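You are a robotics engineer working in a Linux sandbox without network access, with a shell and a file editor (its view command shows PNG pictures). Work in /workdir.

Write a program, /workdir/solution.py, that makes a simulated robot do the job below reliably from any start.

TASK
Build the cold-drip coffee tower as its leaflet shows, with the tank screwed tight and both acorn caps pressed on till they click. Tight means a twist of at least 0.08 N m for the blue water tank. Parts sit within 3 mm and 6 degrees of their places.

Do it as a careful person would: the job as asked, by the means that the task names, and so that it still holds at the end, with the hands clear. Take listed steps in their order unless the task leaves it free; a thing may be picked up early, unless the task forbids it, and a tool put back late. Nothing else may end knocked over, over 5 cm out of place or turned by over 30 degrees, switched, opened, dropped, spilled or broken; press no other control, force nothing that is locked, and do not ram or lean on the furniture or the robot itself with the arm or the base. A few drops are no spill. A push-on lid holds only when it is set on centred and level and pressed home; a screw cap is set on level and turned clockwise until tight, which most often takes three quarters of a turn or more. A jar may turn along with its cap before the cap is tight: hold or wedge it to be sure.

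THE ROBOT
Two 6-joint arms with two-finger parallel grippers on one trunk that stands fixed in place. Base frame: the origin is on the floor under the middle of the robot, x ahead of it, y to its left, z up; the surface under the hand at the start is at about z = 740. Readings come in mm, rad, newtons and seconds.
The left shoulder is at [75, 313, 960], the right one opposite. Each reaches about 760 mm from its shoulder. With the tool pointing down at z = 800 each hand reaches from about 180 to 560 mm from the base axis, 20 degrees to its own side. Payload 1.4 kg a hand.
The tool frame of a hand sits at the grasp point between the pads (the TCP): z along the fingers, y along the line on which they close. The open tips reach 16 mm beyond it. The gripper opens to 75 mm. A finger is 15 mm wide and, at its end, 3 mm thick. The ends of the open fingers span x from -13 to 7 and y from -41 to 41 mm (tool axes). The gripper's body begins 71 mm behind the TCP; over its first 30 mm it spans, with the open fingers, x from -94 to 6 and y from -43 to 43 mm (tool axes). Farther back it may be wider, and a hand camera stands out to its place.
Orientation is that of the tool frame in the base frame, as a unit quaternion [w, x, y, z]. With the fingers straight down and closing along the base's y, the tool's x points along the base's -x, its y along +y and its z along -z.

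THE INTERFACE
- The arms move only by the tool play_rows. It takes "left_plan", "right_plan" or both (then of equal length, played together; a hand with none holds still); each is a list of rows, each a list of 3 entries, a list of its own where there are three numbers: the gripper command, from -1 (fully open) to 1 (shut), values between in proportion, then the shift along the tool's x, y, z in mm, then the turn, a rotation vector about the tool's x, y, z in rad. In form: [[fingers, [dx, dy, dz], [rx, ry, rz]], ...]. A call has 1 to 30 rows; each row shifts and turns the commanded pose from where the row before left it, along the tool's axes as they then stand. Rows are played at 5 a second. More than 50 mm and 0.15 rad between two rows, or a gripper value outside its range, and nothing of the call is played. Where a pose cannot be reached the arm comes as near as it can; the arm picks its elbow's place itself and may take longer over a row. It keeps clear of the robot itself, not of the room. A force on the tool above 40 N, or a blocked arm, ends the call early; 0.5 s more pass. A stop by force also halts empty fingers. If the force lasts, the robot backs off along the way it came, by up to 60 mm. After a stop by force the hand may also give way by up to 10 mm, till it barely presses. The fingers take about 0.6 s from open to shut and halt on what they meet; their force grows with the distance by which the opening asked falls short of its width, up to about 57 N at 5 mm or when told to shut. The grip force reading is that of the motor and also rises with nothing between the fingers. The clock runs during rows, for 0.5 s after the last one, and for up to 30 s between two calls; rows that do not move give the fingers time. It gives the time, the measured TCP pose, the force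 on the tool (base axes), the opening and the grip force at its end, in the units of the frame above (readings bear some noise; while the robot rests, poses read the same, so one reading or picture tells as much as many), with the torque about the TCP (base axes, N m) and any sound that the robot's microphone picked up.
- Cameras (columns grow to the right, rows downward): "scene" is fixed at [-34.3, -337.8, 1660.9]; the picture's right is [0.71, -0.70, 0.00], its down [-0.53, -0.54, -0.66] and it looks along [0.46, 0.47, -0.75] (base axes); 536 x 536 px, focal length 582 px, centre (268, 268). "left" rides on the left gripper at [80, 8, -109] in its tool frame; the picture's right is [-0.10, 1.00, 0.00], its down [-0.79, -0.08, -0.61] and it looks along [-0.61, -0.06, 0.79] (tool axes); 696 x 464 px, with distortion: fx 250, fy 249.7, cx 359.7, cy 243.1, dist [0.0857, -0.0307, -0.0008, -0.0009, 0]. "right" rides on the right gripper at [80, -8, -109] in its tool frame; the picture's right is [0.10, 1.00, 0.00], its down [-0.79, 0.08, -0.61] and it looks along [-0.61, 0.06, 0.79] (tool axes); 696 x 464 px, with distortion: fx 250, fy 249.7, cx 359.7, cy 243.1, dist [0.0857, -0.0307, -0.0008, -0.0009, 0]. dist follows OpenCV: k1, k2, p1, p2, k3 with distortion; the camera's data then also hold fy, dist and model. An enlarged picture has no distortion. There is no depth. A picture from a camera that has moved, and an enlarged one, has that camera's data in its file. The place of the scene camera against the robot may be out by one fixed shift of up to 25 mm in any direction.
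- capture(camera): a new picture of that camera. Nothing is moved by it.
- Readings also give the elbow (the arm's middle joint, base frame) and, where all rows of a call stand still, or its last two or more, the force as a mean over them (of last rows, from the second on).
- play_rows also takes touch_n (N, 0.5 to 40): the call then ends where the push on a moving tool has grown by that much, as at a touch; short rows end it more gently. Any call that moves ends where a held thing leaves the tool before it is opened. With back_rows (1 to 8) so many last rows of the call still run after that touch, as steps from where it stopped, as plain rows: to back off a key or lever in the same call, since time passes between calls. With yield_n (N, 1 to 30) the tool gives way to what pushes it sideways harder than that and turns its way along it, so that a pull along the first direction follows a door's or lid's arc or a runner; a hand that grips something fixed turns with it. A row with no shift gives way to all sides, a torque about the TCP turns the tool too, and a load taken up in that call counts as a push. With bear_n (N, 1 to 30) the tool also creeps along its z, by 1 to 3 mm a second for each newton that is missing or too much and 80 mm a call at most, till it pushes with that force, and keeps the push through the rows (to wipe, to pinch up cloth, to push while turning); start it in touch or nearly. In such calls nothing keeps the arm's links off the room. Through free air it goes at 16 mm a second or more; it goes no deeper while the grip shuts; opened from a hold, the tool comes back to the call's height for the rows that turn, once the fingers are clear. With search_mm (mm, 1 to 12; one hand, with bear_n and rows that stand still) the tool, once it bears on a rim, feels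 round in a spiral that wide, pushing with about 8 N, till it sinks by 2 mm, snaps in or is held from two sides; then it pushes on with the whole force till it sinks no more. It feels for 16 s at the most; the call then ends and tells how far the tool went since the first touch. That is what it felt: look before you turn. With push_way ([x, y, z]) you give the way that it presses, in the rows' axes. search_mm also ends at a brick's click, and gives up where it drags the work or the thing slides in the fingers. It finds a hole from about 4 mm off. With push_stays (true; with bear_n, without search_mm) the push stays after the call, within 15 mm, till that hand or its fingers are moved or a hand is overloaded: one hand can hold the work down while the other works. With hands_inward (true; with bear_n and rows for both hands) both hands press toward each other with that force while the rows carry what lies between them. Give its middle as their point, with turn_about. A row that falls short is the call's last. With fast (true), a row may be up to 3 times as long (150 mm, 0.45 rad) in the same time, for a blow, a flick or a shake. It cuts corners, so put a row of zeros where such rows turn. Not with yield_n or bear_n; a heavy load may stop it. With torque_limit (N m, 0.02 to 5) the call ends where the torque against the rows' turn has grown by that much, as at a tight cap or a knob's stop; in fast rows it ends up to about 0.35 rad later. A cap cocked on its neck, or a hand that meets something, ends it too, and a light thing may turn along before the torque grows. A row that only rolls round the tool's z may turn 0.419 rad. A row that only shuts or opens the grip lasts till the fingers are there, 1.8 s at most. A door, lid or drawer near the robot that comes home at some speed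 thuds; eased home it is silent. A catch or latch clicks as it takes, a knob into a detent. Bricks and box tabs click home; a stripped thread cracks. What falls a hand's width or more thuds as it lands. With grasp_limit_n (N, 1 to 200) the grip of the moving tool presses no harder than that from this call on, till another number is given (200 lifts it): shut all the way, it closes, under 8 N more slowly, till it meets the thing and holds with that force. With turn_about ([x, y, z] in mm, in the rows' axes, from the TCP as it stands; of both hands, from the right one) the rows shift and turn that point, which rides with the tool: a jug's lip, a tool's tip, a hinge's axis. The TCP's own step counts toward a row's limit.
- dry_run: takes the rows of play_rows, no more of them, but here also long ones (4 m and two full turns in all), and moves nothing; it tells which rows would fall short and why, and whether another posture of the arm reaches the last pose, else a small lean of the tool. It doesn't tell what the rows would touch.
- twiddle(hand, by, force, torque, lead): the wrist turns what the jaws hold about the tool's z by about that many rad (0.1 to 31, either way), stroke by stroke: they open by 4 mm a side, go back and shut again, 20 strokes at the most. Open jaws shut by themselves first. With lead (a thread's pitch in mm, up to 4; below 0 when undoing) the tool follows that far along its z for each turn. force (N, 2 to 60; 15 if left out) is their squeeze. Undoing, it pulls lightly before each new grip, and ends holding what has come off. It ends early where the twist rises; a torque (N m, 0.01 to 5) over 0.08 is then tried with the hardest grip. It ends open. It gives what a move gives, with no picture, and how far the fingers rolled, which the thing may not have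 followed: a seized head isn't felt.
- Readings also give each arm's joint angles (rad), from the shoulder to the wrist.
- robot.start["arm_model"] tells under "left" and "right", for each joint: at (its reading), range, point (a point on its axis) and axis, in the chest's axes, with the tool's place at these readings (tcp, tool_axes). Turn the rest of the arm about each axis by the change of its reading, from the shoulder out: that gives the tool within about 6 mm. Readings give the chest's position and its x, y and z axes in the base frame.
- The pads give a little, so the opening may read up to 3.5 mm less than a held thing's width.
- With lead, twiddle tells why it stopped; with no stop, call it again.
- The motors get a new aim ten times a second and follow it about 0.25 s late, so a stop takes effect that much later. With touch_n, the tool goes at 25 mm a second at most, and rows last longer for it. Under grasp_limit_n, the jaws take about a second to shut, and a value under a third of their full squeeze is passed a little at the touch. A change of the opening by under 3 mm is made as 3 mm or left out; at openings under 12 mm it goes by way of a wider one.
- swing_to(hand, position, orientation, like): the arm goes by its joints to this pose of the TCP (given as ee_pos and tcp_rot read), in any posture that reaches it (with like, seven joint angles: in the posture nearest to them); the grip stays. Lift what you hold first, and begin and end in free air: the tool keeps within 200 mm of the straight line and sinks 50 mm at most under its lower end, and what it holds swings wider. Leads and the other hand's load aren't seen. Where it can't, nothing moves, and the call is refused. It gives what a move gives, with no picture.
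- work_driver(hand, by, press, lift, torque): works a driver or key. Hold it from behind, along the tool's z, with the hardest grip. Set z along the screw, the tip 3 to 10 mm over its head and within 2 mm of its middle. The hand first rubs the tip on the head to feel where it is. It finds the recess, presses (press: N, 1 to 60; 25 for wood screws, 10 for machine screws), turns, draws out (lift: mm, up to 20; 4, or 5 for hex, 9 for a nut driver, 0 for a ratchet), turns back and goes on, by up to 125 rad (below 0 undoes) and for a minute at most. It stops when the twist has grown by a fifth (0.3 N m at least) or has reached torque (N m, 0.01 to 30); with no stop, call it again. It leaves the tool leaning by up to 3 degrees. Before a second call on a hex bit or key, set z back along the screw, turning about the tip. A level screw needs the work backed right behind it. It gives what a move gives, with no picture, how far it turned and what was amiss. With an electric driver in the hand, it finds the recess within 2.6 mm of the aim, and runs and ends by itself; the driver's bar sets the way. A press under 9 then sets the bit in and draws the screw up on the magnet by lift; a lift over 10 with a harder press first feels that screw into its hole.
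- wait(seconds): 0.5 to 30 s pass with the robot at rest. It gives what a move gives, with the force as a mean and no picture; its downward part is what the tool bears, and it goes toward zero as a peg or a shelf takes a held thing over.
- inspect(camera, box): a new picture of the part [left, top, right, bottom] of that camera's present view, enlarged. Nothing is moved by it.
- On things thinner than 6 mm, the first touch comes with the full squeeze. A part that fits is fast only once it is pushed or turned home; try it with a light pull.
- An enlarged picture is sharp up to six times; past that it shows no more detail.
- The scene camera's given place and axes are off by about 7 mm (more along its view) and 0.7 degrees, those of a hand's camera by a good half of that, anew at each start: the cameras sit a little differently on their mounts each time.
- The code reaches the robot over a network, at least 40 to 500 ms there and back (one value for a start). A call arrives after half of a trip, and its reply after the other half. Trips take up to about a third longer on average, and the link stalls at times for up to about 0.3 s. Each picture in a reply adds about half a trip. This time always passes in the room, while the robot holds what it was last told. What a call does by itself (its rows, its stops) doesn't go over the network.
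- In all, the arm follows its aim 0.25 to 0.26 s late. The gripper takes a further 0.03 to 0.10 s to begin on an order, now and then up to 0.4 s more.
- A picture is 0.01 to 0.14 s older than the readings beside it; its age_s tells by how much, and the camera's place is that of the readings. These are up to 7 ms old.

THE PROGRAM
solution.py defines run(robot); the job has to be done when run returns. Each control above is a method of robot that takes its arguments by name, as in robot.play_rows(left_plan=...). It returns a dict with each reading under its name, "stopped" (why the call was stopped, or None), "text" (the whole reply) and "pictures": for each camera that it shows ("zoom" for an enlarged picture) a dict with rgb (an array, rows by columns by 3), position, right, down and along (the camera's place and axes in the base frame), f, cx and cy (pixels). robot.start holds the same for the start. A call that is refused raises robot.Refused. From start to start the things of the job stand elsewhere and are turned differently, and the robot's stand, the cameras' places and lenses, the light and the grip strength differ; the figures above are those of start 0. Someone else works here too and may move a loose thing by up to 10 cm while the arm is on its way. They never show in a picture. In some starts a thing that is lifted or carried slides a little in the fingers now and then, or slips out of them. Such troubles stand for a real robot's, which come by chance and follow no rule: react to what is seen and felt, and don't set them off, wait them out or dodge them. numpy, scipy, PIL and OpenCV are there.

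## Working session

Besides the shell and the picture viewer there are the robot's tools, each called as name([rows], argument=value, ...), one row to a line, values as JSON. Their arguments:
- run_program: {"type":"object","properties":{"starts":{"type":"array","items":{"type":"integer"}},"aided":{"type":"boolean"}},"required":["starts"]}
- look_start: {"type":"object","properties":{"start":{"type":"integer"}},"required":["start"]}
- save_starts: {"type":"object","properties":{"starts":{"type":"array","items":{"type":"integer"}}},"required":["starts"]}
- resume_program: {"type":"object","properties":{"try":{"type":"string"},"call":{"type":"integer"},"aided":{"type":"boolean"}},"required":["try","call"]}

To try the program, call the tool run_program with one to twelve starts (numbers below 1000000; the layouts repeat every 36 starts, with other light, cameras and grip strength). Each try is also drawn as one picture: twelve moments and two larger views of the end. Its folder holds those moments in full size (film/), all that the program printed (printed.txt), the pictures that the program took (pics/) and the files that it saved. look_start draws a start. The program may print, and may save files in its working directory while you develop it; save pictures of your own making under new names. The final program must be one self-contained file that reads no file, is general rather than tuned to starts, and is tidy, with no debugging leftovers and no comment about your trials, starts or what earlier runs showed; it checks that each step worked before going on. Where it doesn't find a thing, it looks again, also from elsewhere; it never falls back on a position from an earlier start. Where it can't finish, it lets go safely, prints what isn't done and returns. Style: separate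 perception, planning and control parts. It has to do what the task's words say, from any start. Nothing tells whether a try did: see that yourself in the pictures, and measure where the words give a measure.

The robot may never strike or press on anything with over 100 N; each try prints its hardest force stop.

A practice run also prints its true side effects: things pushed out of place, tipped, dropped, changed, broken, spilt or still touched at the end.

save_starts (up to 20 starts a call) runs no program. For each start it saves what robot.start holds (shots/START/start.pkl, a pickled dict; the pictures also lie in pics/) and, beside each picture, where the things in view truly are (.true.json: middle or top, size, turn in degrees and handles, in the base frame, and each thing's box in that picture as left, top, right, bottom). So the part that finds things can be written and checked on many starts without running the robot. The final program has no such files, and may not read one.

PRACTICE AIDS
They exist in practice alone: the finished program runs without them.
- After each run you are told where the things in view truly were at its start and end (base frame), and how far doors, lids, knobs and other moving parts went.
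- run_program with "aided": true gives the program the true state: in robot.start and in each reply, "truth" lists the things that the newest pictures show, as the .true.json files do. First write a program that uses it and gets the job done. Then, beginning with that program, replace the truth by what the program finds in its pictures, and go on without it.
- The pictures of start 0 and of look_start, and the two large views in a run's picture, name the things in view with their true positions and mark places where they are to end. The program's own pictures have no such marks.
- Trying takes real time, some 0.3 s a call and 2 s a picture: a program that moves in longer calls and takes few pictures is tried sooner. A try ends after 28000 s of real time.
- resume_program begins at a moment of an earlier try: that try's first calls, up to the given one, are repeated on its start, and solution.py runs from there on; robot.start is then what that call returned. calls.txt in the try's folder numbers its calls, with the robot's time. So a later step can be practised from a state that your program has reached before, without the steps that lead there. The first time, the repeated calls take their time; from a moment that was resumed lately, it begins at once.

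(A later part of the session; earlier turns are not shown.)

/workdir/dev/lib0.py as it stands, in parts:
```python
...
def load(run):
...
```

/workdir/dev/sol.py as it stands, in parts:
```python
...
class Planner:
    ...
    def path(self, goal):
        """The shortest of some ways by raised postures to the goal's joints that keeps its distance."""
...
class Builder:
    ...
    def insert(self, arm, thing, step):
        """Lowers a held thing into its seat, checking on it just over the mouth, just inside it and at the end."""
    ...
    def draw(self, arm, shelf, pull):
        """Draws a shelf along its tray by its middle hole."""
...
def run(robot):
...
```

run_program(starts=[7,13,14,17,4,1,2,5,8,9], aided=true)

```text
start 7: the program ran to its end; ended at 1538 s after 1000 calls; force stops 0; side effects: none; picture: runs/051_start7/film.png
truly, at the start (base frame, mm): tower base middle [497.0, 172.0, 753.0], turned -111.0 degrees; cork pad middle [337.0, 599.0, 756.0], turned -117.0 degrees; small carafe middle [374.0, 479.0, 770.0], turned -104.0 degrees; carafe funnel middle [451.0, 457.0, 750.0], turned -83.0 degrees; two-pin post middle [569.0, 23.0, 809.0], turned -87.0 degrees; two-pin post middle [572.0, -36.0, 809.0], turned -87.0 degrees; round-hole shelf middle [543.0, 473.0, 757.0], turned -104.0 degrees; brass collar middle [373.0, 334.0, 747.0], turned -101.0 degrees; amber brew cup middle [363.0, 198.0, 770.0], turned -92.0 degrees; stemmed filter middle [375.0, 135.0, 765.0], turned -90.0 degrees; drip dish middle [340.0, 54.0, 747.0], turned -111.0 degrees; socket post middle [575.0, -96.0, 798.0], turned -87.0 degrees; socket post middle [578.0, -156.0, 798.0], turned -87.0 degrees; square-hole shelf middle [633.0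, 451.0, 757.0], turned -104.0 degrees; drip valve middle [481.0, 22.0, 772.0], turned -87.0 degrees; tank lid middle [382.0, -101.0, 752.0], turned -97.0 degrees
truly, at the end (base frame, mm): tower base middle [497.0, 172.0, 753.0], turned -111.0 degrees; cork pad middle [496.0, 173.0, 754.0], turned -156.0 degrees; small carafe middle [497.0, 172.0, 789.0], turned -155.0 degrees; carafe funnel middle [497.0, 172.0, 821.0], turned -121.0 degrees; two-pin post middle [520.0, 232.0, 813.0], turned -66.0 degrees; two-pin post middle [474.0, 113.0, 813.0], turned -85.0 degrees; round-hole shelf middle [497.0, 172.0, 855.0], turned -111.0 degrees; brass collar middle [497.0, 173.0, 860.0], turned -127.0 degrees; amber brew cup middle [498.0, 172.0, 874.0], turned -95.0 degrees; stemmed filter middle [498.0, 173.0, 873.0], turned -81.0 degrees; drip dish middle [498.0, 172.0, 905.0], turned -90.0 degrees; socket post middle [520.0, 232.0, 912.0], turned -51.0 degrees; socket post middle [475.0, 112.0, 912.0], turned -109.0 degrees; square-hole shelf middle [497.0, 172.0, 951.0], turned -111.0 degrees; drip valve middle [497.0, 172.0, 948.0], turned -112.0 degrees; tank lid middle [497.0, 172.0, 1029.0], turned -64.0 degrees
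The tower is built.

start 13: the program ran to its end; ended at 1747 s after 1045 calls; force stops 0; side effects: tower dish on the floor; tower upper1 on the floor; tower cap0 on the floor; tower cap1 on the floor; picture: runs/051_start13/film.png
truly, at the start (base frame, mm): tower base middle [515.0, 208.0, 753.0], turned -127.0 degrees; cork pad middle [444.0, 622.0, 756.0], turned -126.0 degrees; small carafe middle [383.0, 512.0, 770.0], turned -107.0 degrees; carafe funnel middle [331.0, 383.0, 750.0], turned -109.0 degrees; two-pin post middle [690.0, 45.0, 809.0], turned -85.0 degrees; two-pin post middle [696.0, -15.0, 809.0], turned -85.0 degrees; round-hole shelf middle [500.0, 482.0, 757.0], turned -93.0 degrees; brass collar middle [354.0, 297.0, 747.0], turned -61.0 degrees; amber brew cup middle [336.0, 195.0, 770.0], turned -93.0 degrees; stemmed filter middle [375.0, 135.0, 765.0], turned -90.0 degrees; drip dish middle [356.0, 65.0, 747.0], turned -113.0 degrees; socket post middle [701.0, -74.0, 798.0], turned -85.0 degrees; socket post middle [707.0, -134.0, 798.0], turned -85.0 degrees; square-hole shelf middle [593.0, 476.0, 757.0], turned -93.0 degrees; drip valve middle [488.0, 2.0, 772.0], turned -89.0 degrees; tank lid middle [402.0, -197.0, 752.0], turned -101.0 degrees
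truly, at the end (base frame, mm): tower base middle [513.0, 204.0, 753.0], turned -127.0 degrees; cork pad middle [513.0, 205.0, 754.0], turned -132.0 degrees; small carafe middle [513.0, 205.0, 789.0], turned -150.0 degrees; carafe funnel middle [513.0, 205.0, 821.0], turned -137.0 degrees; two-pin post middle [551.0, 255.0, 813.0], turned -94.0 degrees; two-pin post middle [474.0, 153.0, 813.0], turned -93.0 degrees; round-hole shelf middle [513.0, 204.0, 855.0], turned -127.0 degrees; brass collar middle [513.0, 200.0, 865.0], turned -91.0 degrees; amber brew cup middle [512.0, 207.0, 881.0], turned -92.0 degrees; stemmed filter middle [512.0, 208.0, 879.0], turned -43.0 degrees; drip dish middle [-126.0, 277.0, 7.0], turned -93.0 degrees; socket post middle [548.0, 20.0, 749.0], turned 62.0 degrees; square-hole shelf middle [657.0, 265.0, 745.0], turned 92.0 degrees; drip valve middle [628.0, 416.0, 755.0], turned -78.0 degrees; tank lid middle [402.0, -197.0, 752.0], turned -101.0 degrees; acorn cap middle [-404.0, 707.0, 9.0], turned -124.0 degrees
Trying again: the base isn't where it should be.
Trying again: not found: base.
Stopped: not found: base.
Not done: tank, lid.

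start 14: the program ran to its end; ended at 1607 s after 1138 calls; force stops 0; side effects: none; picture: runs/051_start14/film.png
truly, at the start (base frame, mm): tower base middle [546.0, 242.0, 753.0], turned -119.0 degrees; cork pad middle [389.0, 606.0, 756.0], turned -113.0 degrees; small carafe middle [378.0, 509.0, 770.0], turned -104.0 degrees; carafe funnel middle [364.0, 405.0, 750.0], turned -113.0 degrees; two-pin post middle [729.0, 15.0, 809.0], turned -118.0 degrees; two-pin post middle [701.0, -38.0, 809.0], turned -118.0 degrees; round-hole shelf middle [543.0, 511.0, 757.0], turned -112.0 degrees; brass collar middle [388.0, 302.0, 747.0], turned -88.0 degrees; amber brew cup middle [346.0, 208.0, 770.0], turned -67.0 degrees; stemmed filter middle [393.0, 138.0, 765.0], turned -87.0 degrees; drip dish middle [333.0, 50.0, 747.0], turned -72.0 degrees; socket post middle [673.0, -92.0, 798.0], turned -118.0 degrees; socket post middle [645.0, -145.0, 798.0], turned -118.0 degrees; square-hole shelf middle [629.0, 476.0, 757.0], turned -112.0 degrees; drip valve middle [494.0, 58.0, 772.0], turned -81.0 degrees; tank lid middle [528.0, -168.0, 752.0], turned -130.0 degrees
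truly, at the end (base frame, mm): tower base middle [546.0, 242.0, 753.0], turned -119.0 degrees; cork pad middle [546.0, 242.0, 754.0], turned -135.0 degrees; small carafe middle [546.0, 241.0, 789.0], turned -154.0 degrees; carafe funnel middle [546.0, 241.0, 821.0], turned -146.0 degrees; two-pin post middle [515.0, 186.0, 813.0], turned -117.0 degrees; round-hole shelf middle [546.0, 241.0, 855.0], turned -119.0 degrees; brass collar middle [546.0, 241.0, 860.0], turned -98.0 degrees; amber brew cup middle [546.0, 242.0, 874.0], turned -67.0 degrees; stemmed filter middle [547.0, 242.0, 873.0], turned -74.0 degrees; drip dish middle [546.0, 241.0, 905.0], turned -46.0 degrees; socket post middle [515.0, 186.0, 912.0], turned -82.0 degrees; square-hole shelf middle [546.0, 241.0, 951.0], turned -119.0 degrees; drip valve middle [546.0, 241.0, 948.0], turned -32.0 degrees; tank lid middle [546.0, 242.0, 1029.0], turned -93.0 degrees; acorn cap middle [577.0, 298.0, 966.0], turned -32.0 degrees; acorn cap middle [515.0, 186.0, 966.0], turned -56.0 degrees
Trying again: the square-hole shelf isn't where it should be.
The tower is built.

start 17: the program ran to its end; ended at 738 s after 462 calls; force stops 0; side effects: none; picture: runs/051_start17/film.png
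truly, at the start (base frame, mm): tower base middle [552.0, 209.0, 753.0], turned -73.0 degrees; cork pad middle [428.0, 612.0, 756.0], turned -80.0 degrees; small carafe middle [421.0, 496.0, 770.0], turned -73.0 degrees; carafe funnel middle [453.0, 409.0, 750.0], turned -67.0 degrees; two-pin post middle [671.0, 154.0, 809.0], turned -84.0 degrees; two-pin post middle [677.0, 94.0, 809.0], turned -84.0 degrees; round-hole shelf middle [602.0, 418.0, 757.0], turned -73.0 degrees; brass collar middle [428.0, 320.0, 747.0], turned -86.0 degrees; amber brew cup middle [428.0, 209.0, 770.0], turned -87.0 degrees; stemmed filter middle [412.0, 119.0, 765.0], turned -94.0 degrees; drip dish middle [427.0, 38.0, 747.0], turned -83.0 degrees; socket post middle [683.0, 34.0, 798.0], turned -84.0 degrees; socket post middle [690.0, -26.0, 798.0], turned -84.0 degrees; square-hole shelf middle [691.0, 445.0, 757.0], turned -73.0 degrees; drip valve middle [546.0, 40.0, 772.0], turned -109.0 degrees; tank lid middle [506.0, -183.0, 752.0], turned -53.0 degrees
truly, at the end (base frame, mm): tower base middle [552.0, 209.0, 753.0], turned -73.0 degrees; cork pad middle [553.0, 208.0, 754.0], turned -105.0 degrees; small carafe middle [553.0, 209.0, 789.0], turned -111.0 degrees; carafe funnel middle [553.0, 209.0, 821.0], turned -92.0 degrees; two-pin post middle [533.0, 270.0, 813.0], turned -74.0 degrees; two-pin post middle [570.0, 148.0, 813.0], turned -87.0 degrees; round-hole shelf middle [552.0, 209.0, 855.0], turned -73.0 degrees; brass collar middle [552.0, 208.0, 860.0], turned -99.0 degrees; amber brew cup middle [553.0, 208.0, 874.0], turned -88.0 degrees; stemmed filter middle [414.0, 117.0, 765.0], turned -94.0 degrees; drip dish middle [427.0, 38.0, 747.0],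 turned -83.0 degrees; socket post middle [683.0, 34.0, 798.0], turned -84.0 degrees; socket post middle [689.0, -26.0, 798.0], turned -84.0 degrees; square-hole shelf middle [692.0, 445.0, 757.0], turned -73.0 degrees; drip valve middle [546.0, 40.0, 772.0], turned -109.0 degrees; tank lid middle [506.0, -183.0, 752.0], turned -53.0 degrees
Trying again: the filter can't be put down as it is held.
Trying again: the filter can't be put down as it is held.
Stopped: the filter can't be put down as it is held.
Not done: filter, dish, socket post, socket post, square-hole shelf, acorn cap, acorn cap, valve, tank, lid.

start 4: the program ran to its end; ended at 1582 s after 1166 calls; force stops 0; side effects: none; picture: runs/051_start4/film.png
truly, at the start (base frame, mm): tower base middle [548.0, 220.0, 753.0], turned -74.0 degrees; cork pad middle [417.0, 631.0, 756.0], turned -73.0 degrees; small carafe middle [385.0, 510.0, 770.0], turned -91.0 degrees; carafe funnel middle [459.0, 420.0, 750.0], turned -58.0 degrees; two-pin post middle [751.0, 21.0, 809.0], turned -109.0 degrees; two-pin post middle [732.0, -36.0, 809.0], turned -109.0 degrees; round-hole shelf middle [547.0, 471.0, 757.0], turned -85.0 degrees; brass collar middle [406.0, 336.0, 747.0], turned -94.0 degrees; amber brew cup middle [422.0, 246.0, 770.0], turned -60.0 degrees; stemmed filter middle [388.0, 176.0, 765.0], turned -92.0 degrees; drip dish middle [438.0, 42.0, 747.0], turned -75.0 degrees; socket post middle [713.0, -93.0, 798.0], turned -109.0 degrees; socket post middle [693.0, -150.0, 798.0], turned -109.0 degrees; square-hole shelf middle [639.0, 479.0, 757.0], turned -85.0 degrees; drip valve middle [515.0, 30.0, 772.0], turned -88.0 degrees; tank lid middle [408.0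, -87.0, 752.0], turned -128.0 degrees
truly, at the end (base frame, mm): tower base middle [548.0, 220.0, 753.0], turned -74.0 degrees; cork pad middle [548.0, 220.0, 754.0], turned -158.0 degrees; small carafe middle [548.0, 219.0, 789.0], turned -128.0 degrees; carafe funnel middle [549.0, 219.0, 821.0], turned -90.0 degrees; two-pin post middle [530.0, 282.0, 813.0], turned -88.0 degrees; two-pin post middle [566.0, 158.0, 813.0], turned -51.0 degrees; round-hole shelf middle [548.0, 220.0, 855.0], turned 106.0 degrees; brass collar middle [548.0, 219.0, 860.0], turned -106.0 degrees; amber brew cup middle [548.0, 219.0, 874.0], turned -60.0 degrees; stemmed filter middle [549.0, 219.0, 873.0], turned -93.0 degrees; drip dish middle [548.0, 219.0, 905.0], turned -40.0 degrees; socket post middle [531.0, 282.0, 912.0], turned -67.0 degrees; socket post middle [566.0, 159.0, 912.0], turned -76.0 degrees; square-hole shelf middle [548.0, 220.0, 951.0], turned -74.0 degrees; drip valve middle [548.0, 220.0, 948.0], turned -74.0 degrees; tank lid middle [549.0, 219.0, 1029.0], turned -82.0 degrees
Trying again: the funnel isn't where it should be.
The tower is built.

start 1: the program ran to its end; ended at 1290 s after 1005 calls; force stops 0; side effects: none; picture: runs/051_start1/film.png
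truly, at the start (base frame, mm): tower base middle [503.0, 230.0, 753.0], turned -105.0 degrees; cork pad middle [362.0, 632.0, 756.0], turned -111.0 degrees; small carafe middle [327.0, 485.0, 770.0], turned -96.0 degrees; carafe funnel middle [343.0, 410.0, 750.0], turned -106.0 degrees; two-pin post middle [606.0, 33.0, 809.0], turned -88.0 degrees; two-pin post middle [608.0, -27.0, 809.0], turned -88.0 degrees; round-hole shelf middle [478.0, 450.0, 757.0], turned -89.0 degrees; brass collar middle [342.0, 318.0, 747.0], turned -107.0 degrees; amber brew cup middle [362.0, 221.0, 770.0], turned -79.0 degrees; stemmed filter middle [321.0, 148.0, 765.0], turned -82.0 degrees; drip dish middle [364.0, 64.0, 747.0], turned -84.0 degrees; socket post middle [609.0, -87.0, 798.0], turned -88.0 degrees; socket post middle [611.0, -147.0, 798.0], turned -88.0 degrees; square-hole shelf middle [571.0, 452.0, 757.0], turned -89.0 degrees; drip valve middle [498.0, 5.0, 772.0], turned -106.0 degrees; tank lid middle [350.0, -197.0, 752.0], turned -66.0 degrees
truly, at the end (base frame, mm): tower base middle [503.0, 230.0, 753.0], turned -105.0 degrees; cork pad middle [503.0, 229.0, 754.0], turned 157.0 degrees; small carafe middle [504.0, 229.0, 789.0], turned -141.0 degrees; carafe funnel middle [504.0, 228.0, 821.0], turned -140.0 degrees; two-pin post middle [520.0, 292.0, 813.0], turned -51.0 degrees; two-pin post middle [486.0, 168.0, 813.0], turned -87.0 degrees; round-hole shelf middle [503.0, 230.0, 855.0], turned 74.0 degrees; brass collar middle [503.0, 230.0, 860.0], turned -117.0 degrees; amber brew cup middle [504.0, 230.0, 874.0], turned -74.0 degrees; stemmed filter middle [505.0, 230.0, 873.0], turned -51.0 degrees; drip dish middle [505.0, 229.0,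 905.0], turned -54.0 degrees; socket post middle [520.0, 292.0, 912.0], turned -60.0 degrees; socket post middle [486.0, 168.0, 912.0], turned -55.0 degrees; square-hole shelf middle [503.0, 230.0, 951.0], turned -106.0 degrees; drip valve middle [503.0, 230.0, 948.0], turned -108.0 degrees; tank lid middle [503.0, 230.0, 1029.0], turned -16.0 degrees
The tower is built.

start 2: the program ran to its end; ended at 1329 s after 1050 calls; force stops 0; side effects: none; picture: runs/051_start2/film.png
truly, at the start (base frame, mm): tower base middle [538.0, 176.0, 753.0], turned -119.0 degrees; cork pad middle [409.0, 579.0, 756.0], turned -118.0 degrees; small carafe middle [396.0, 490.0, 770.0], turned -115.0 degrees; carafe funnel middle [356.0, 390.0, 750.0], turned -74.0 degrees; two-pin post middle [646.0, 20.0, 809.0], turned -93.0 degrees; two-pin post middle [642.0, -40.0, 809.0], turned -93.0 degrees; round-hole shelf middle [500.0, 432.0, 757.0], turned -84.0 degrees; brass collar middle [365.0, 308.0, 747.0], turned -86.0 degrees; amber brew cup middle [378.0, 223.0, 770.0], turned -78.0 degrees; stemmed filter middle [381.0, 151.0, 765.0], turned -115.0 degrees; drip dish middle [391.0, 43.0, 747.0], turned -66.0 degrees; socket post middle [639.0, -100.0, 798.0], turned -93.0 degrees; socket post middle [636.0, -160.0, 798.0], turned -93.0 degrees; square-hole shelf middle [593.0, 442.0, 757.0], turned -84.0 degrees; drip valve middle [494.0, 2.0, 772.0], turned -85.0 degrees; tank lid middle [335.0, -105.0, 752.0], turned -118.0 degrees
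truly, at the end (base frame, mm): tower base middle [538.0, 175.0, 753.0], turned -120.0 degrees; cork pad middle [538.0, 176.0, 754.0], turned -164.0 degrees; small carafe middle [539.0, 175.0, 789.0], turned -149.0 degrees; carafe funnel middle [539.0, 175.0, 821.0], turned -97.0 degrees; two-pin post middle [569.0, 231.0, 813.0], turned -85.0 degrees; two-pin post middle [506.0, 120.0, 813.0], turned -71.0 degrees; round-hole shelf middle [538.0, 175.0, 855.0], turned 60.0 degrees; brass collar middle [538.0, 175.0, 860.0], turned -97.0 degrees; amber brew cup middle [538.0, 175.0, 874.0], turned -77.0 degrees; stemmed filter middle [539.0, 175.0, 873.0], turned -102.0 degrees; drip dish middle [539.0, 175.0, 905.0], turned -42.0 degrees; socket post middle [569.0, 231.0, 912.0], turned -44.0 degrees; socket post middle [506.0, 120.0, 912.0], turned -58.0 degrees; square-hole shelf middle [538.0, 175.0, 951.0], turned -120.0 degrees; drip valve middle [538.0, 175.0, 948.0], turned -32.0 degrees; tank lid middle [538.0, 175.0, 1029.0], turned -70.0 degrees
The tower is built.

start 5: the program ran to its end; ended at 935 s after 646 calls; force stops 0; side effects: none; picture: runs/051_start5/film.png
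truly, at the start (base frame, mm): tower base middle [552.0, 235.0, 753.0], turned -78.0 degrees; cork pad middle [356.0, 594.0, 756.0], turned -108.0 degrees; small carafe middle [394.0, 483.0, 770.0], turned -100.0 degrees; carafe funnel middle [449.0, 393.0, 750.0], turned -89.0 degrees; two-pin post middle [682.0, 43.0, 809.0], turned -85.0 degrees; two-pin post middle [687.0, -17.0, 809.0], turned -85.0 degrees; round-hole shelf middle [525.0, 450.0, 757.0], turned -86.0 degrees; brass collar middle [379.0, 313.0, 747.0], turned -118.0 degrees; amber brew cup middle [411.0, 201.0, 770.0], turned -98.0 degrees; stemmed filter middle [328.0, 148.0, 765.0], turned -55.0 degrees; drip dish middle [377.0, 66.0, 747.0], turned -85.0 degrees; socket post middle [692.0, -77.0, 798.0], turned -85.0 degrees; socket post middle [697.0, -136.0, 798.0], turned -85.0 degrees; square-hole shelf middle [618.0, 456.0, 757.0], turned -86.0 degrees; drip valve middle [471.0, 19.0, 772.0], turned -78.0 degrees; tank lid middle [498.0, -181.0, 752.0], turned -84.0 degrees
truly, at the end (base frame, mm): tower base middle [551.0, 235.0, 753.0], turned -78.0 degrees; cork pad middle [552.0, 235.0, 754.0], turned -162.0 degrees; small carafe middle [552.0, 236.0, 789.0], turned -131.0 degrees; carafe funnel middle [553.0, 236.0, 821.0], turned -107.0 degrees; two-pin post middle [539.0, 298.0, 813.0], turned -72.0 degrees; two-pin post middle [564.0, 172.0, 813.0], turned -90.0 degrees; round-hole shelf middle [551.0, 235.0, 855.0], turned -79.0 degrees; brass collar middle [555.0, 233.0, 865.0], turned -138.0 degrees; amber brew cup middle [411.0, 201.0, 770.0], turned -98.0 degrees; stemmed filter middle [328.0, 148.0, 765.0], turned -55.0 degrees; drip dish middle [377.0, 66.0, 747.0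], turned -85.0 degrees; socket post middle [692.0, -76.0, 798.0], turned -85.0 degrees; socket post middle [697.0, -136.0, 798.0], turned -85.0 degrees; square-hole shelf middle [619.0, 456.0, 757.0], turned -86.0 degrees; drip valve middle [471.0, 19.0, 772.0], turned -78.0 degrees; tank lid middle [498.0, -181.0, 752.0], turned -84.0 degrees
Trying again: not found: collar.
Trying again: not found: collar.
Stopped: not found: collar.
Not done: collar, cup, filter, dish, socket post, socket post, square-hole shelf, acorn cap, acorn cap, valve,

start 8: the program ran to its end; ended at 1559 s after 1052 calls; force stops 0; side effects: none; picture: runs/051_start8/film.png
truly, at the start (base frame, mm): tower base middle [494.0, 203.0, 753.0], turned -108.0 degrees; cork pad middle [337.0, 610.0, 756.0], turned -89.0 degrees; small carafe middle [329.0, 480.0, 770.0], turned -82.0 degrees; carafe funnel middle [446.0, 365.0, 750.0], turned -111.0 degrees; two-pin post middle [601.0, 19.0, 809.0], turned -92.0 degrees; two-pin post middle [599.0, -41.0, 809.0], turned -92.0 degrees; round-hole shelf middle [489.0, 508.0, 757.0], turned -100.0 degrees; brass collar middle [365.0, 328.0, 747.0], turned -75.0 degrees; amber brew cup middle [355.0, 217.0, 770.0], turned -85.0 degrees; stemmed filter middle [358.0, 129.0, 765.0], turned -75.0 degrees; drip dish middle [356.0, 57.0, 747.0], turned -118.0 degrees; socket post middle [597.0, -101.0, 798.0], turned -92.0 degrees; socket post middle [594.0, -161.0, 798.0], turned -92.0 degrees; square-hole shelf middle [580.0, 492.0, 757.0], turned -100.0 degrees; drip valve middle [505.0, 52.0, 772.0], turned -111.0 degrees; tank lid middle [425.0, -206.0, 752.0], turned -122.0 degrees
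truly, at the end (base frame, mm): tower base middle [494.0, 203.0, 753.0], turned -108.0 degrees; cork pad middle [494.0, 203.0, 754.0], turned -114.0 degrees; small carafe middle [495.0, 202.0, 789.0], turned -129.0 degrees; carafe funnel middle [495.0, 202.0, 821.0], turned -136.0 degrees; two-pin post middle [514.0, 264.0, 813.0], turned -59.0 degrees; two-pin post middle [474.0, 142.0, 813.0], turned -85.0 degrees; round-hole shelf middle [494.0, 203.0, 855.0], turned -108.0 degrees; brass collar middle [494.0, 202.0, 860.0], turned -99.0 degrees; amber brew cup middle [494.0, 202.0, 874.0], turned -85.0 degrees; stemmed filter middle [494.0, 201.0, 873.0], turned -64.0 degrees; drip dish middle [494.0, 202.0, 905.0], turned -93.0 degrees; socket post middle [514.0, 264.0, 912.0], turned -46.0 degrees; socket post middle [474.0, 142.0, 912.0], turned -101.0 degrees; square-hole shelf middle [494.0, 203.0, 951.0], turned -108.0 degrees; drip valve middle [494.0, 203.0, 948.0], turned -105.0 degrees; tank lid middle [495.0, 203.0, 1029.0], turned -86.0 degrees
The tower is built.

start 9: the program ran to its end; ended at 1159 s after 842 calls; force stops 0; side effects: none; picture: runs/051_start9/film.png
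truly, at the start (base frame, mm): tower base middle [489.0, 217.0, 753.0], turned -82.0 degrees; cork pad middle [384.0, 612.0, 756.0], turned -79.0 degrees; small carafe middle [400.0, 477.0, 770.0], turned -79.0 degrees; carafe funnel middle [483.0, 356.0, 750.0], turned -90.0 degrees; two-pin post middle [642.0, 77.0, 809.0], turned -93.0 degrees; two-pin post middle [639.0, 17.0, 809.0], turned -93.0 degrees; round-hole shelf middle [508.0, 489.0, 757.0], turned -102.0 degrees; brass collar middle [358.0, 303.0, 747.0], turned -87.0 degrees; amber brew cup middle [362.0, 217.0, 770.0], turned -83.0 degrees; stemmed filter middle [351.0, 151.0, 765.0], turned -80.0 degrees; drip dish middle [413.0, 49.0, 747.0], turned -119.0 degrees; socket post middle [636.0, -43.0, 798.0], turned -93.0 degrees; socket post middle [633.0, -103.0, 798.0], turned -93.0 degrees; square-hole shelf middle [599.0, 470.0, 757.0], turned -102.0 degrees; tank lid middle [512.0, -198.0, 752.0], turned -110.0 degrees; acorn cap middle [506.0, -101.0, 750.0], turned -85.0 degrees
truly, at the end (base frame, mm): tower base middle [489.0, 217.0, 753.0], turned -82.0 degrees; cork pad middle [488.0, 218.0, 754.0], turned -101.0 degrees; small carafe middle [488.0, 217.0, 789.0], turned -113.0 degrees; carafe funnel middle [488.0, 217.0, 821.0], turned -100.0 degrees; two-pin post middle [479.0, 281.0, 813.0], turned -82.0 degrees; two-pin post middle [498.0, 154.0, 813.0], turned -81.0 degrees; round-hole shelf middle [488.0, 217.0, 855.0], turned 98.0 degrees; brass collar middle [489.0, 217.0, 860.0], turned -97.0 degrees; amber brew cup middle [489.0, 218.0, 874.0], turned -93.0 degrees; stemmed filter middle [489.0, 218.0, 873.0], turned -54.0 degrees; drip dish middle [489.0, 218.0, 905.0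], turned -93.0 degrees; socket post middle [479.0, 281.0, 912.0], turned -67.0 degrees; socket post middle [498.0, 154.0, 912.0], turned -56.0 degrees; square-hole shelf middle [605.0, 467.0, 757.0], turned -102.0 degrees; drip valve middle [493.0, 63.0, 772.0], turned -89.0 degrees; tank lid middle [512.0, -198.0, 752.0], turned -110.0 degrees
Trying again: not found: square-hole shelf.
Trying again: not found: square-hole shelf.
Stopped: not found: square-hole shelf.
Not done: square-hole shelf, acorn cap, acorn cap, valve, tank, lid.
```

```bash
cd /workdir
for s in 7 14 4 1 2 8; do echo "== $s $(grep -c twists runs/051_start$s/out.txt) strokes"; grep -A1 "twists" runs/051_start$s/out.txt | grep -v "^--" | sed -e 's/.*off seat/off/' -e 's/hand.*//' | paste - - | tail -2 | cut -c1-260; grep -h "press " runs/051_start$s/out.txt | cut -c1-22 | paste - -; done; echo; grep -A1 "twists" runs/051_start13/out.txt | grep -v "^--" | sed -e 's/.*off seat/off/' -e 's/hand.*//' | cut -c1-200 | tail -8
```

```text
== 7 12 strokes
   twists c940 span 100 idle -5 1/0 6/0 5/0 5/0 -2/0 -4/0 -2/0 2/0 2/0 -3/0 -6/0 -6/0 -7/-1 -3/-1 -2/0 -7/0 -3/0 -5/0 -10/0 2/0 -10/0 False	off [ 0.  -0.1  0.2] tilt 0.2 
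   twists c957 span 100 idle -3 6/0 -1/-1 8/-1 1/-1 6/-1 6/-3 9/-4 11/-9 33/-12 True	off [ 0.2  0.1 -0. ] tilt 0.2 
   press True 18 N {'s	   press True 18 N {'s
== 14 14 strokes
   twists c1075 span 85 idle 2 10/0 3/0 3/0 3/0 -0/0 3/0 -3/0 -7/0 1/0 -5/0 3/0 2/0 -4/0 -1/0 0/0 -1/0 -2/0 7/0 False	off [ 0.1 -0.2  0.2] tilt 0.1 
   twists c1090 span 85 idle 2 13/0 16/-1 11/-2 13/-3 16/-3 23/-6 True	off [0.4 0.1 0. ] tilt 0.1 
   press True 12 N {'s	   press True 15 N {'s
== 4 12 strokes
   twists c1093 span 95 idle 4 4/-1 5/-1 1/-1 -1/-1 6/-1 3/-1 3/-1 5/-1 -1/-1 -0/-1 3/-1 -2/-1 6/-1 -2/-1 5/-1 0/-1 -0/-1 4/-1 -2/-1 -4/-1 False	off [ 0.  -0.2  0.4] tilt 0.2 
   twists c1122 span 95 idle 2 5/-1 4/-1 4/-1 5/-1 8/-1 -0/-1 1/-1 8/-1 8/-1 2/-1 4/-1 5/-1 10/-1 15/-2 14/-3 11/-5 22/-7 13/-9 10/-10 30/-12 True	off [ 0.  -0.   0.4] tilt 0.5 
   press True 15 N {'s	   press True 12 N {'s
== 1 12 strokes
   twists c945 span 100 idle 9 10/-1 21/-1 10/-1 11/-1 12/-1 15/-1 12/-1 11/-1 13/-1 8/-1 12/-1 14/-1 17/-1 11/-1 8/-1 13/-1 12/-1 10/-1 9/-1 8/-1 14/-1 False	off [ 0.1 -0.2  0.1] tilt 0.1 
   twists c957 span 100 idle 12 17/-4 31/-7 37/-11 True	off [ 0.1  0.1 -0. ] tilt 0.1 
   press True 12 N {'s	   press True 18 N {'s
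== 2 13 strokes
   twists c978 span 90 idle 12 17/0 12/0 12/0 15/0 6/0 6/0 2/0 3/0 12/0 6/0 7/0 6/0 10/0 9/0 8/0 9/0 12/0 8/0 6/0 False	off [ 0.  -0.2  0.3] tilt 0.1 
   twists c1002 span 90 idle 9 15/0 22/0 12/0 15/0 17/0 16/0 20/-1 20/-2 26/-3 22/-4 24/-5 32/-10 True	off [-0.   0.2  0.1] tilt 0.2 
   press True 15 N {'s	   press True 12 N {'s
== 8 16 strokes
   twists c1000 span 75 idle 4 5/-1 11/-1 4/-1 2/-1 3/-1 6/-1 4/-1 10/-1 7/-1 4/-1 8/-1 10/-1 11/-2 16/-2 16/-4 False	off [ 0.  0. -0.] tilt 0.2 
   twists c1013 span 75 idle 5 17/-2 27/-4 31/-8 True	off [ 0.1  0.2 -0.1] tilt 0.4 
   press True 18 N {'s	   press True 15 N {'s

   twists c805 span 105 idle 3 12/-1 1/-1 1/-1 -4/-1 6/-1 14/-1 8/-1 7/-1 False
off [-0.   0.1  3.1] tilt 0.3 
   twists c821 span 105 idle 6 1/-1 6/-1 6/-1 5/-1 4/-1 -1/-1 6/-1 -1/-1 False
off [-0.   0.1  2.7] tilt 0.3 
   twists c838 span 105 idle 6 4/-1 3/-1 3/-1 1/-1 1/-1 2/-1 -6/-1 -2/-1 False
off [-0.  -0.1  2.2] tilt 0.2 
   twists c854 span 105 idle 3 9/-1 12/-1 14/-1 15/-1 14/-1 12/-1 5/-1 7/-1 False
off [ 0.  -0.   1.7] tilt 0.3 
```

```bash
cd /workdir && for s in 17 5 9; do echo "== $s"; grep -m1 -B11 "FAIL" runs/051_start$s/out.txt | cut -c1-230; done
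```

```text
== 17
  look 60 c388 t623 cpu2.3 cup sup 0.48 moved [ 0.9 -0.2  1.2 -0.1 -0.5  0. ] tower 66 59 69 80 63 83 84 off seat [-0.1  0.4 17.2] tilt 0.7 hand 1.7 1.4
   lower 9 True -0.1,0.4,16.5 0.1,0.0,15.8 0.1,-0.8,14.6 0.2,-0.2,13.6 0.0,0.6,9.8 -0.1,-0.7,8.2 -0.3,0.1,5.1 0.1,1.2,3.3 0.3,0.5,1.5 0.4,-0.8,-1.6 rot [0.2 0.4 0. ]
  look 61 c399 t638 cpu1.7 cup sup 0.70 moved [-0.2  0.7  1.1 -0.1  0.2  0.2] tower 65 53 70 80 64 85 80 off seat [ 0.2 -0.2  0.2] tilt 0.6 hand 1.8 1.5
   shut left 51.1 tilt 24 head -12 hand moved [-0.   0.2  0.6  0.   0.1 -0. ]
  look 62 c404 t646 cpu1.6 cup sup 0.71 moved [ 0.8 -0.5 -0.   0.1  0.3 -0.2] tower 61 61 74 78 70 89 79 off seat [ 0.3 -0.1  0. ] tilt 0.3 hand 0.9 1.4
CHECKPOINT 7 call 404 t 646.4 cpu 117 rss 229 21:19
STEP ('filter', 0)
  look 63 c407 t657 cpu0.1 filter sup 0.81 moved [ 0.7 -0.7  0.1  0.   0.   0. ] hand 0.6
   steer 9 True [-0.8  0.5 -0.7] rot [0.2 0.  0.1]
   shut left 11.0 tilt 25 head -24 hand moved [ 0.  -0.1 -0.1  0.   0.   0.1]
  look 64 c419 t675 cpu0.1 filter sup 0.89 moved [-0.2  0.3 -0.5  0.1  0.3  0. ] hand 0.0
FAIL Setback("the filter can't be put down as it is held") [('build', 1935), ('put_in', 1908), ('carry', 1744)]
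== 5
   shut left 55.0 tilt 20 head 0 hand moved [ 2.4 -0.4 -0.1 -0.1  0.2  0.1]
  look 49 c343 t467 cpu0.1 collar sup 0.88 moved [-0.3  0.1 -0.2 -0.   0.1  0. ] hand 0.0
  look 50 c347 t476 cpu0.7 collar sup 0.87 moved [0.6 2.4 0.9 0.2 0.  0.3] tower 68 56 89 80 70 90 off seat [-0.4  1.4 31.4] tilt 0.2 hand 1.6 1.3
   lower 1 True -3.0,-1.4,4.0 -3.1,-0.8,-1.6 rot [-0.1  0.9 -0.1]
  look 51 c351 t480 cpu0.6 collar sup 0.86 moved [-0.1 -0.1 -0.3  0.1  0.  -0. ] tower 73 68 86 79 77 87 off seat [-3.  -1.3 12.1] tilt 0.9 hand 1.5 1.2
   lower 4 True -3.0,-1.3,2.1 -2.5,-1.3,0.8 0.2,-0.8,1.2 1.7,-0.9,0.9 0.1,0.1,-2.8 rot [0.3 0.3 0.2]
  look 52 c357 t484 cpu0.8 collar sup 0.87 moved [-0.1 -0.2 -0.1  0.  -0.  -0.1] tower 77 76 85 78 78 85 off seat [ 0.3 -0.5  7. ] tilt 0.4 hand 1.3 1.1
   lower 4 True 0.3,-0.5,5.0 -0.2,0.1,2.7 -0.2,0.0,0.9 0.9,-0.2,1.2 1.0,-0.1,-1.0 rot [0.3 0.4 0.1]
  look 53 c363 t490 cpu1.0 collar sup 0.87 moved [-0.1 -0.3  0.1 -0.  -0.  -0.1] tower 77 76 86 75 79 88 off seat [ 0.3 -0.4  1. ] tilt 0.5 hand 1.2 1.2
   shut left 55.5 tilt 19 head -5 hand moved [ 0.1 -0.1  0.1  0.   0.1 -0. ]
  look 54 c368 t496 cpu2.2 collar sup 0.29 moved [ 0.1 -0.9  0.   0.5  0.1 -0.2] tower 75 73 88 80 79 90 off seat [ 0.2 -1.   0.2] tilt 0.5 hand 1.5 1.2
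FAIL Lost("the collar isn't where it should be") [('build', 1936), ('check_seated', 1843), ('look_at_tower', 1709)]
== 9
   lower 6 True -0.2,0.2,11.7 -0.1,0.6,9.9 0.5,0.9,7.2 0.2,0.3,5.3 0.4,1.3,3.2 0.9,0.4,2.6 -0.2,-0.4,-1.7 rot [0.3 0.3 0.1]
  look 82 c505 t624 cpu2.6 socket  sup 0.73 moved [-0.3  0.2 -0.1  0.1  0.2 -0. ] tower 73 71 57 50 52 74 69 61 72 52 off seat [-0.3 -0.1  6.9] tilt 0.6 hand 1.9 2.5
   lower 2 True -0.3,-0.1,6.2 -0.0,0.6,2.6 -0.5,-0.1,-0.0 rot [ 0.5  0.7 -0.1]
  look 83 c509 t628 cpu1.4 socket  sup 0.78 moved [ 0.5 -0.1  0.2 -0.2 -0.3  0.1] tower 75 70 45 54 69 75 67 62 78 55 off seat [-0.1 -0.5  0.9] tilt 0.5 hand 2.0 2.5
   shut left 17.1 tilt 61 head -22 hand moved [-0.5  1.  -0.  -0.1 -0.3 -0.1]
  look 84 c514 t634 cpu2.2 socket  sup 0.74 moved [ 1.1  0.6 -0.6 -0.1  0.3 -0. ] tower 75 73 47 52 61 75 62 67 74 61 off seat [ 0.1 -0.2 -0.1] tilt 0.4 hand 1.4 2.5
CHECKPOINT 11 call 514 t 633.8 cpu 152 rss 228 21:20
STEP ('square-hole shelf', 0)
  look 85 c517 t645 cpu0.2 square- sup 0.91 moved [13.8 -1.  -0.3  0.   0.  -0.1] hand 0.3
   steer 15 False [2.9 0.5 1.5] rot [-0.1 -0.6 -0.1]
   shut left 15.2 tilt 13 head -16 hand moved [ 3.9  5.1  0.5 -1.   0.8 -0.1]
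FAIL Lost("the square-hole shelf isn't where it should be") [('build', 1935), ('put_in', 1907), ('fetch', 1900), ('pick', 1678), ('check_grip', 1688)]
```

```bash
cd /workdir && cat dev/near.py | head -20; cat > dev/seq.py <<'EOF'
import sys; sys.path.insert(0,'/workdir/dev')
import lib0,numpy as np
L=lib0.load('/workdir/runs/'+sys.argv[1]);a,b=int(sys.argv[2]),int(sys.argv[3]);names=sys.argv[4:]
for i in range(a,b+1):
    e=L[i];r=e['r']
    if e['name']=='inspect' and not r.get('truth'): continue
    h=(e['tag'] or {}).get('h','left');p=e['kw'].get(h+'_plan')
    print(i,e['name'][:4] if not p else '%s %s n%d g%.2f %s'%(h[0],'>'.join(e['tag']['where'][-4:-1]),len(p),p[0][0],e['kw'].get('grasp_limit_n','')),r.get('time_s'),*r.get(h+'_ee_pos',[]),'w',r.get(h+'_width'),r.get('heard') or '',*['%s:%d,%d,%d/%d/%d'%(t['name'][:5],*t['centre'],t['yaw'],t['tilt']) for t in r.get('truth',[]) if any(n in t['name'] for n in names)])
EOF
python3 dev/seq.py 051_start5 360 368 collar round; echo; grep -m1 -B6 "FAIL" runs/051_start13/out.txt | cut -c1-200
```

```text
import sys,re,os; sys.path.insert(0,'/workdir/dev')
exec(open('/workdir/dev/sol.py').read()); exec(open('/workdir/dev/harness.py').read())
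for s in (17,7,11,0,4,6,53,47,13):
    d='/workdir/runs/048_start%d'%s; L=lib0.load(d); txt=open(d+'/out.txt').read()
    for label in ('bare','caps'):
        m=re.search(r'CHECKPOINT %s call (\d+)'%label,txt)
        if not m: continue
        scene,_=undump(d+'/L/state_%s.pkl'%label); h=scene.hands['left']; top=scene.tower['square-hole shelf',0]; out=[]
        n=int(m.group(1))+1
        while n<len(L) and L[n]['tag']['where'][0]=='harsh':
            h.read(L[n]['r']); P=np.vstack([apply(f,sh.skin) for sh,f in h.solids()])
            out.append('%.0f'%(P[:,2][norm(P[:,:2]-top.position[:2])<60].min()-956)); n+=1
        print(s,label,'BOOM' if n==len(L) else '','head %.0f'%((np.arctan2(h.pose[1,2],h.pose[0,2])-yaw_of(top.pose))/DEG%180),' '.join(out[4::4]),'| last',*out[-3:])
360 l lower>lower>nudge n1 g1.00  488.9 549.5 233.7 880.4 w 55.0  round:552,235,855/-78/0 brass:552,234,864/-124/0
361 l lower>lower>nudge n1 g1.00  489.8 549.6 233.8 878.2 w 55.0  round:552,235,855/-78/0 brass:552,234,861/-124/0
362 insp None w None  round:552,235,855/-78/0 brass:552,234,861/-124/0
363 insp None w None  round:552,235,855/-78/0 brass:552,234,861/-124/0
364 l fasten>let_go>shut n2 g1.00 3 492.7 549.5 233.7 878.1 w 55.5  round:552,234,855/-78/0 brass:552,234,861/-124/0
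365 l fasten>let_go>open n1 g-0.87 200 493.9 549.7 233.7 878.2 w 69.5  round:552,235,855/-78/0 brass:552,235,860/-125/0
366 l slide>trace>follow n8 g-0.87  496.2 529.3 236.0 929.2 w 69.5  round:551,235,855/-79/0 brass:555,233,865/-138/20
367 insp None w None  round:551,235,855/-79/0 brass:555,233,865/-138/20
368 insp None w None  round:551,235,855/-79/0 brass:555,233,865/-138/20

   shut left 54.9 tilt 36 head 43 hand moved [ 0.4 -1.2 -0.3  0.  -0.   0.1]
   twists c854 span 105 idle 3 9/-1 12/-1 14/-1 15/-1 14/-1 12/-1 5/-1 7/-1 False
  look 126 c857 t1364 cpu2.2 tank sup 0.55 moved [ 0.3 -0.5 -0.7  0.3  0.1 -0.3] tower 0 0 0 0 0 0 0 0 41 52 76 89 61 90 72 off seat [ 0.  -0.   1.7] tilt 0.3 hand 1.4 1.4
   steer 1 True [ 0.2 -0.6 -0.1] rot [-0.  -0.1  0.1]
   shut left 55.6 tilt 35 head 43 hand moved [-0.5  0.  -0.  -0.3  0.2  0.1]
   TEXT 863 stopped in row 4 (left hand): the held thing left the tool; the commanded pose is now the measured one ['heard: pop, pop, thud, thud, thud, thud', 'stopped in row 4 (left hand): the held t
FAIL Setback('the left arm stopped: stopped in row 4 (left hand): the held thing left the tool; the commanded pose is now the measured one') [('build', 1935), ('put_in', 1914), ('fasten', 1838), ('scr
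```

View /workdir/runs/051_start9/L/085.jpg

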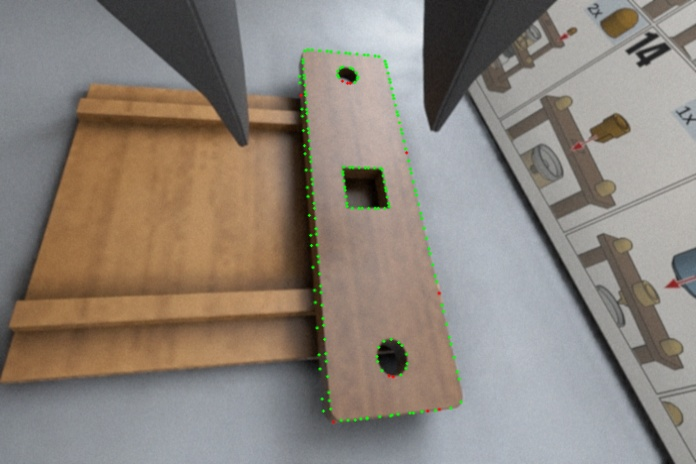

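```bash
cd /workdir && python3 dev/seq.py 051_start9 514 540 square | cut -c1-120 | awk 'NR<6||NR>17'; python3 dev/seq.py 051_start13 855 864 square valve | cut -c1-190; grep -A12 -m1 FAIL runs/051_start9/out.txt | cut -c1-150
```

```text
514 insp None w None  squar:599,470,757/-102/0
515 r rest>travel>follow n15 g-1.00  640.4 294.0 -416.2 1019.3 w 74.9  squar:599,470,757/-102/0
516 l go>travel>follow n20 g-0.64  645.3 581.3 484.4 833.3 w 61.2  squar:599,470,757/-102/0
517 insp None w None  squar:599,470,757/-102/0
518 l slide>trace>follow n8 g-0.64  648.0 609.4 479.8 778.5 w 61.2  squar:599,470,757/-102/0
531 l pick>steer>nudge n1 g-0.64  658.8 608.8 480.2 776.6 w 61.2  squar:600,470,757/-102/0
532 l pick>steer>nudge n1 g-0.64  659.6 609.8 481.0 776.7 w 61.2  squar:600,470,757/-102/0
533 l fetch>pick>shut n2 g1.00 35 662.0 604.3 478.2 774.4 w 15.2  squar:604,469,757/-101/0
534 wait 663.5 604.3 478.2 774.3 w 15.2  squar:604,469,757/-101/0
535 l recover>get_clear>open n1 g0.22 200 664.7 602.0 478.3 772.7 w 29.3  squar:607,469,757/-101/0
536 l slide>trace>follow n11 g0.22  667.6 591.4 479.9 825.4 w 29.3  squar:605,467,757/-102/0
537 wait 669.2 294.0 -416.2 1019.3 w 74.9  squar:605,467,757/-102/0
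538 r recover>get_clear>open n1 g-1.00 200 670.0 294.0 -416.2 1019.3 w 74.9  squar:605,467,757/-102/0
539 l go>travel>follow n14 g-1.00  673.5 283.8 362.9 972.6 w 74.9  squar:605,467,757/-102/0
540 insp None w None  squar:605,467,757/-102/0
855 l fasten>screw_tight>open n1 g-1.00 200 1363.7 510.2 211.6 1012.1 w 74.8  squar:515,207,951/-128/0 drip :515,207,948/-40/0
856 insp None w None  squar:515,207,951/-128/0 drip :515,207,948/-40/0
857 insp None w None  squar:515,207,951/-128/0 drip :515,207,948/-40/0
858 l screw_tight>trace>follow n18 g-1.00  1371.5 513.8 205.7 1006.5 w 74.8  squar:515,207,951/-128/0 drip :515,207,948/-40/0
859 l slide>trace>follow n3 g-1.00  1373.0 515.2 206.0 1007.0 w 74.8  squar:515,207,951/-128/0 drip :515,207,948/-40/0
860 l fasten>screw_tight>shut n2 g1.00 15 1375.7 515.4 206.3 1007.4 w 55.6  squar:515,207,951/-128/0 drip :515,207,948/-40/1
861 l stroke>bear>follow n4 g1.00  1377.4 515.1 207.0 1006.7 w 55.6  squar:516,207,951/-128/0 drip :516,207,948/-40/0
862 l stroke>turn>follow n4 g1.00  1379.1 515.4 207.1 1005.7 w 55.6  squar:517,206,951/-128/1 drip :517,206,948/-40/1
863 l stroke>turn>follow n4 g1.00  1382.2 509.8 207.7 994.2 w 29.8 pop, pop, thud, thud, thud, thud squar:657,265,745/92/180 drip :628,416,755/-78/68
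864 wait 1384.1 509.8 207.3 994.0 w 0.0  squar:657,265,745/92/180 drip :628,416,755/-78/68
FAIL Lost("the square-hole shelf isn't where it should be") [('build', 1935), ('put_in', 1907), ('fetch', 1900), ('pick', 1678), ('check_grip', 1688)]
Trying again: the square-hole shelf isn't where it should be.
Trying again: not found: square-hole shelf.
Trying again: not found: square-hole shelf.
Trying again: not found: square-hole shelf.
Stopped: not found: square-hole shelf.
Not done: square-hole shelf, acorn cap, acorn cap, valve, tank, lid.
```

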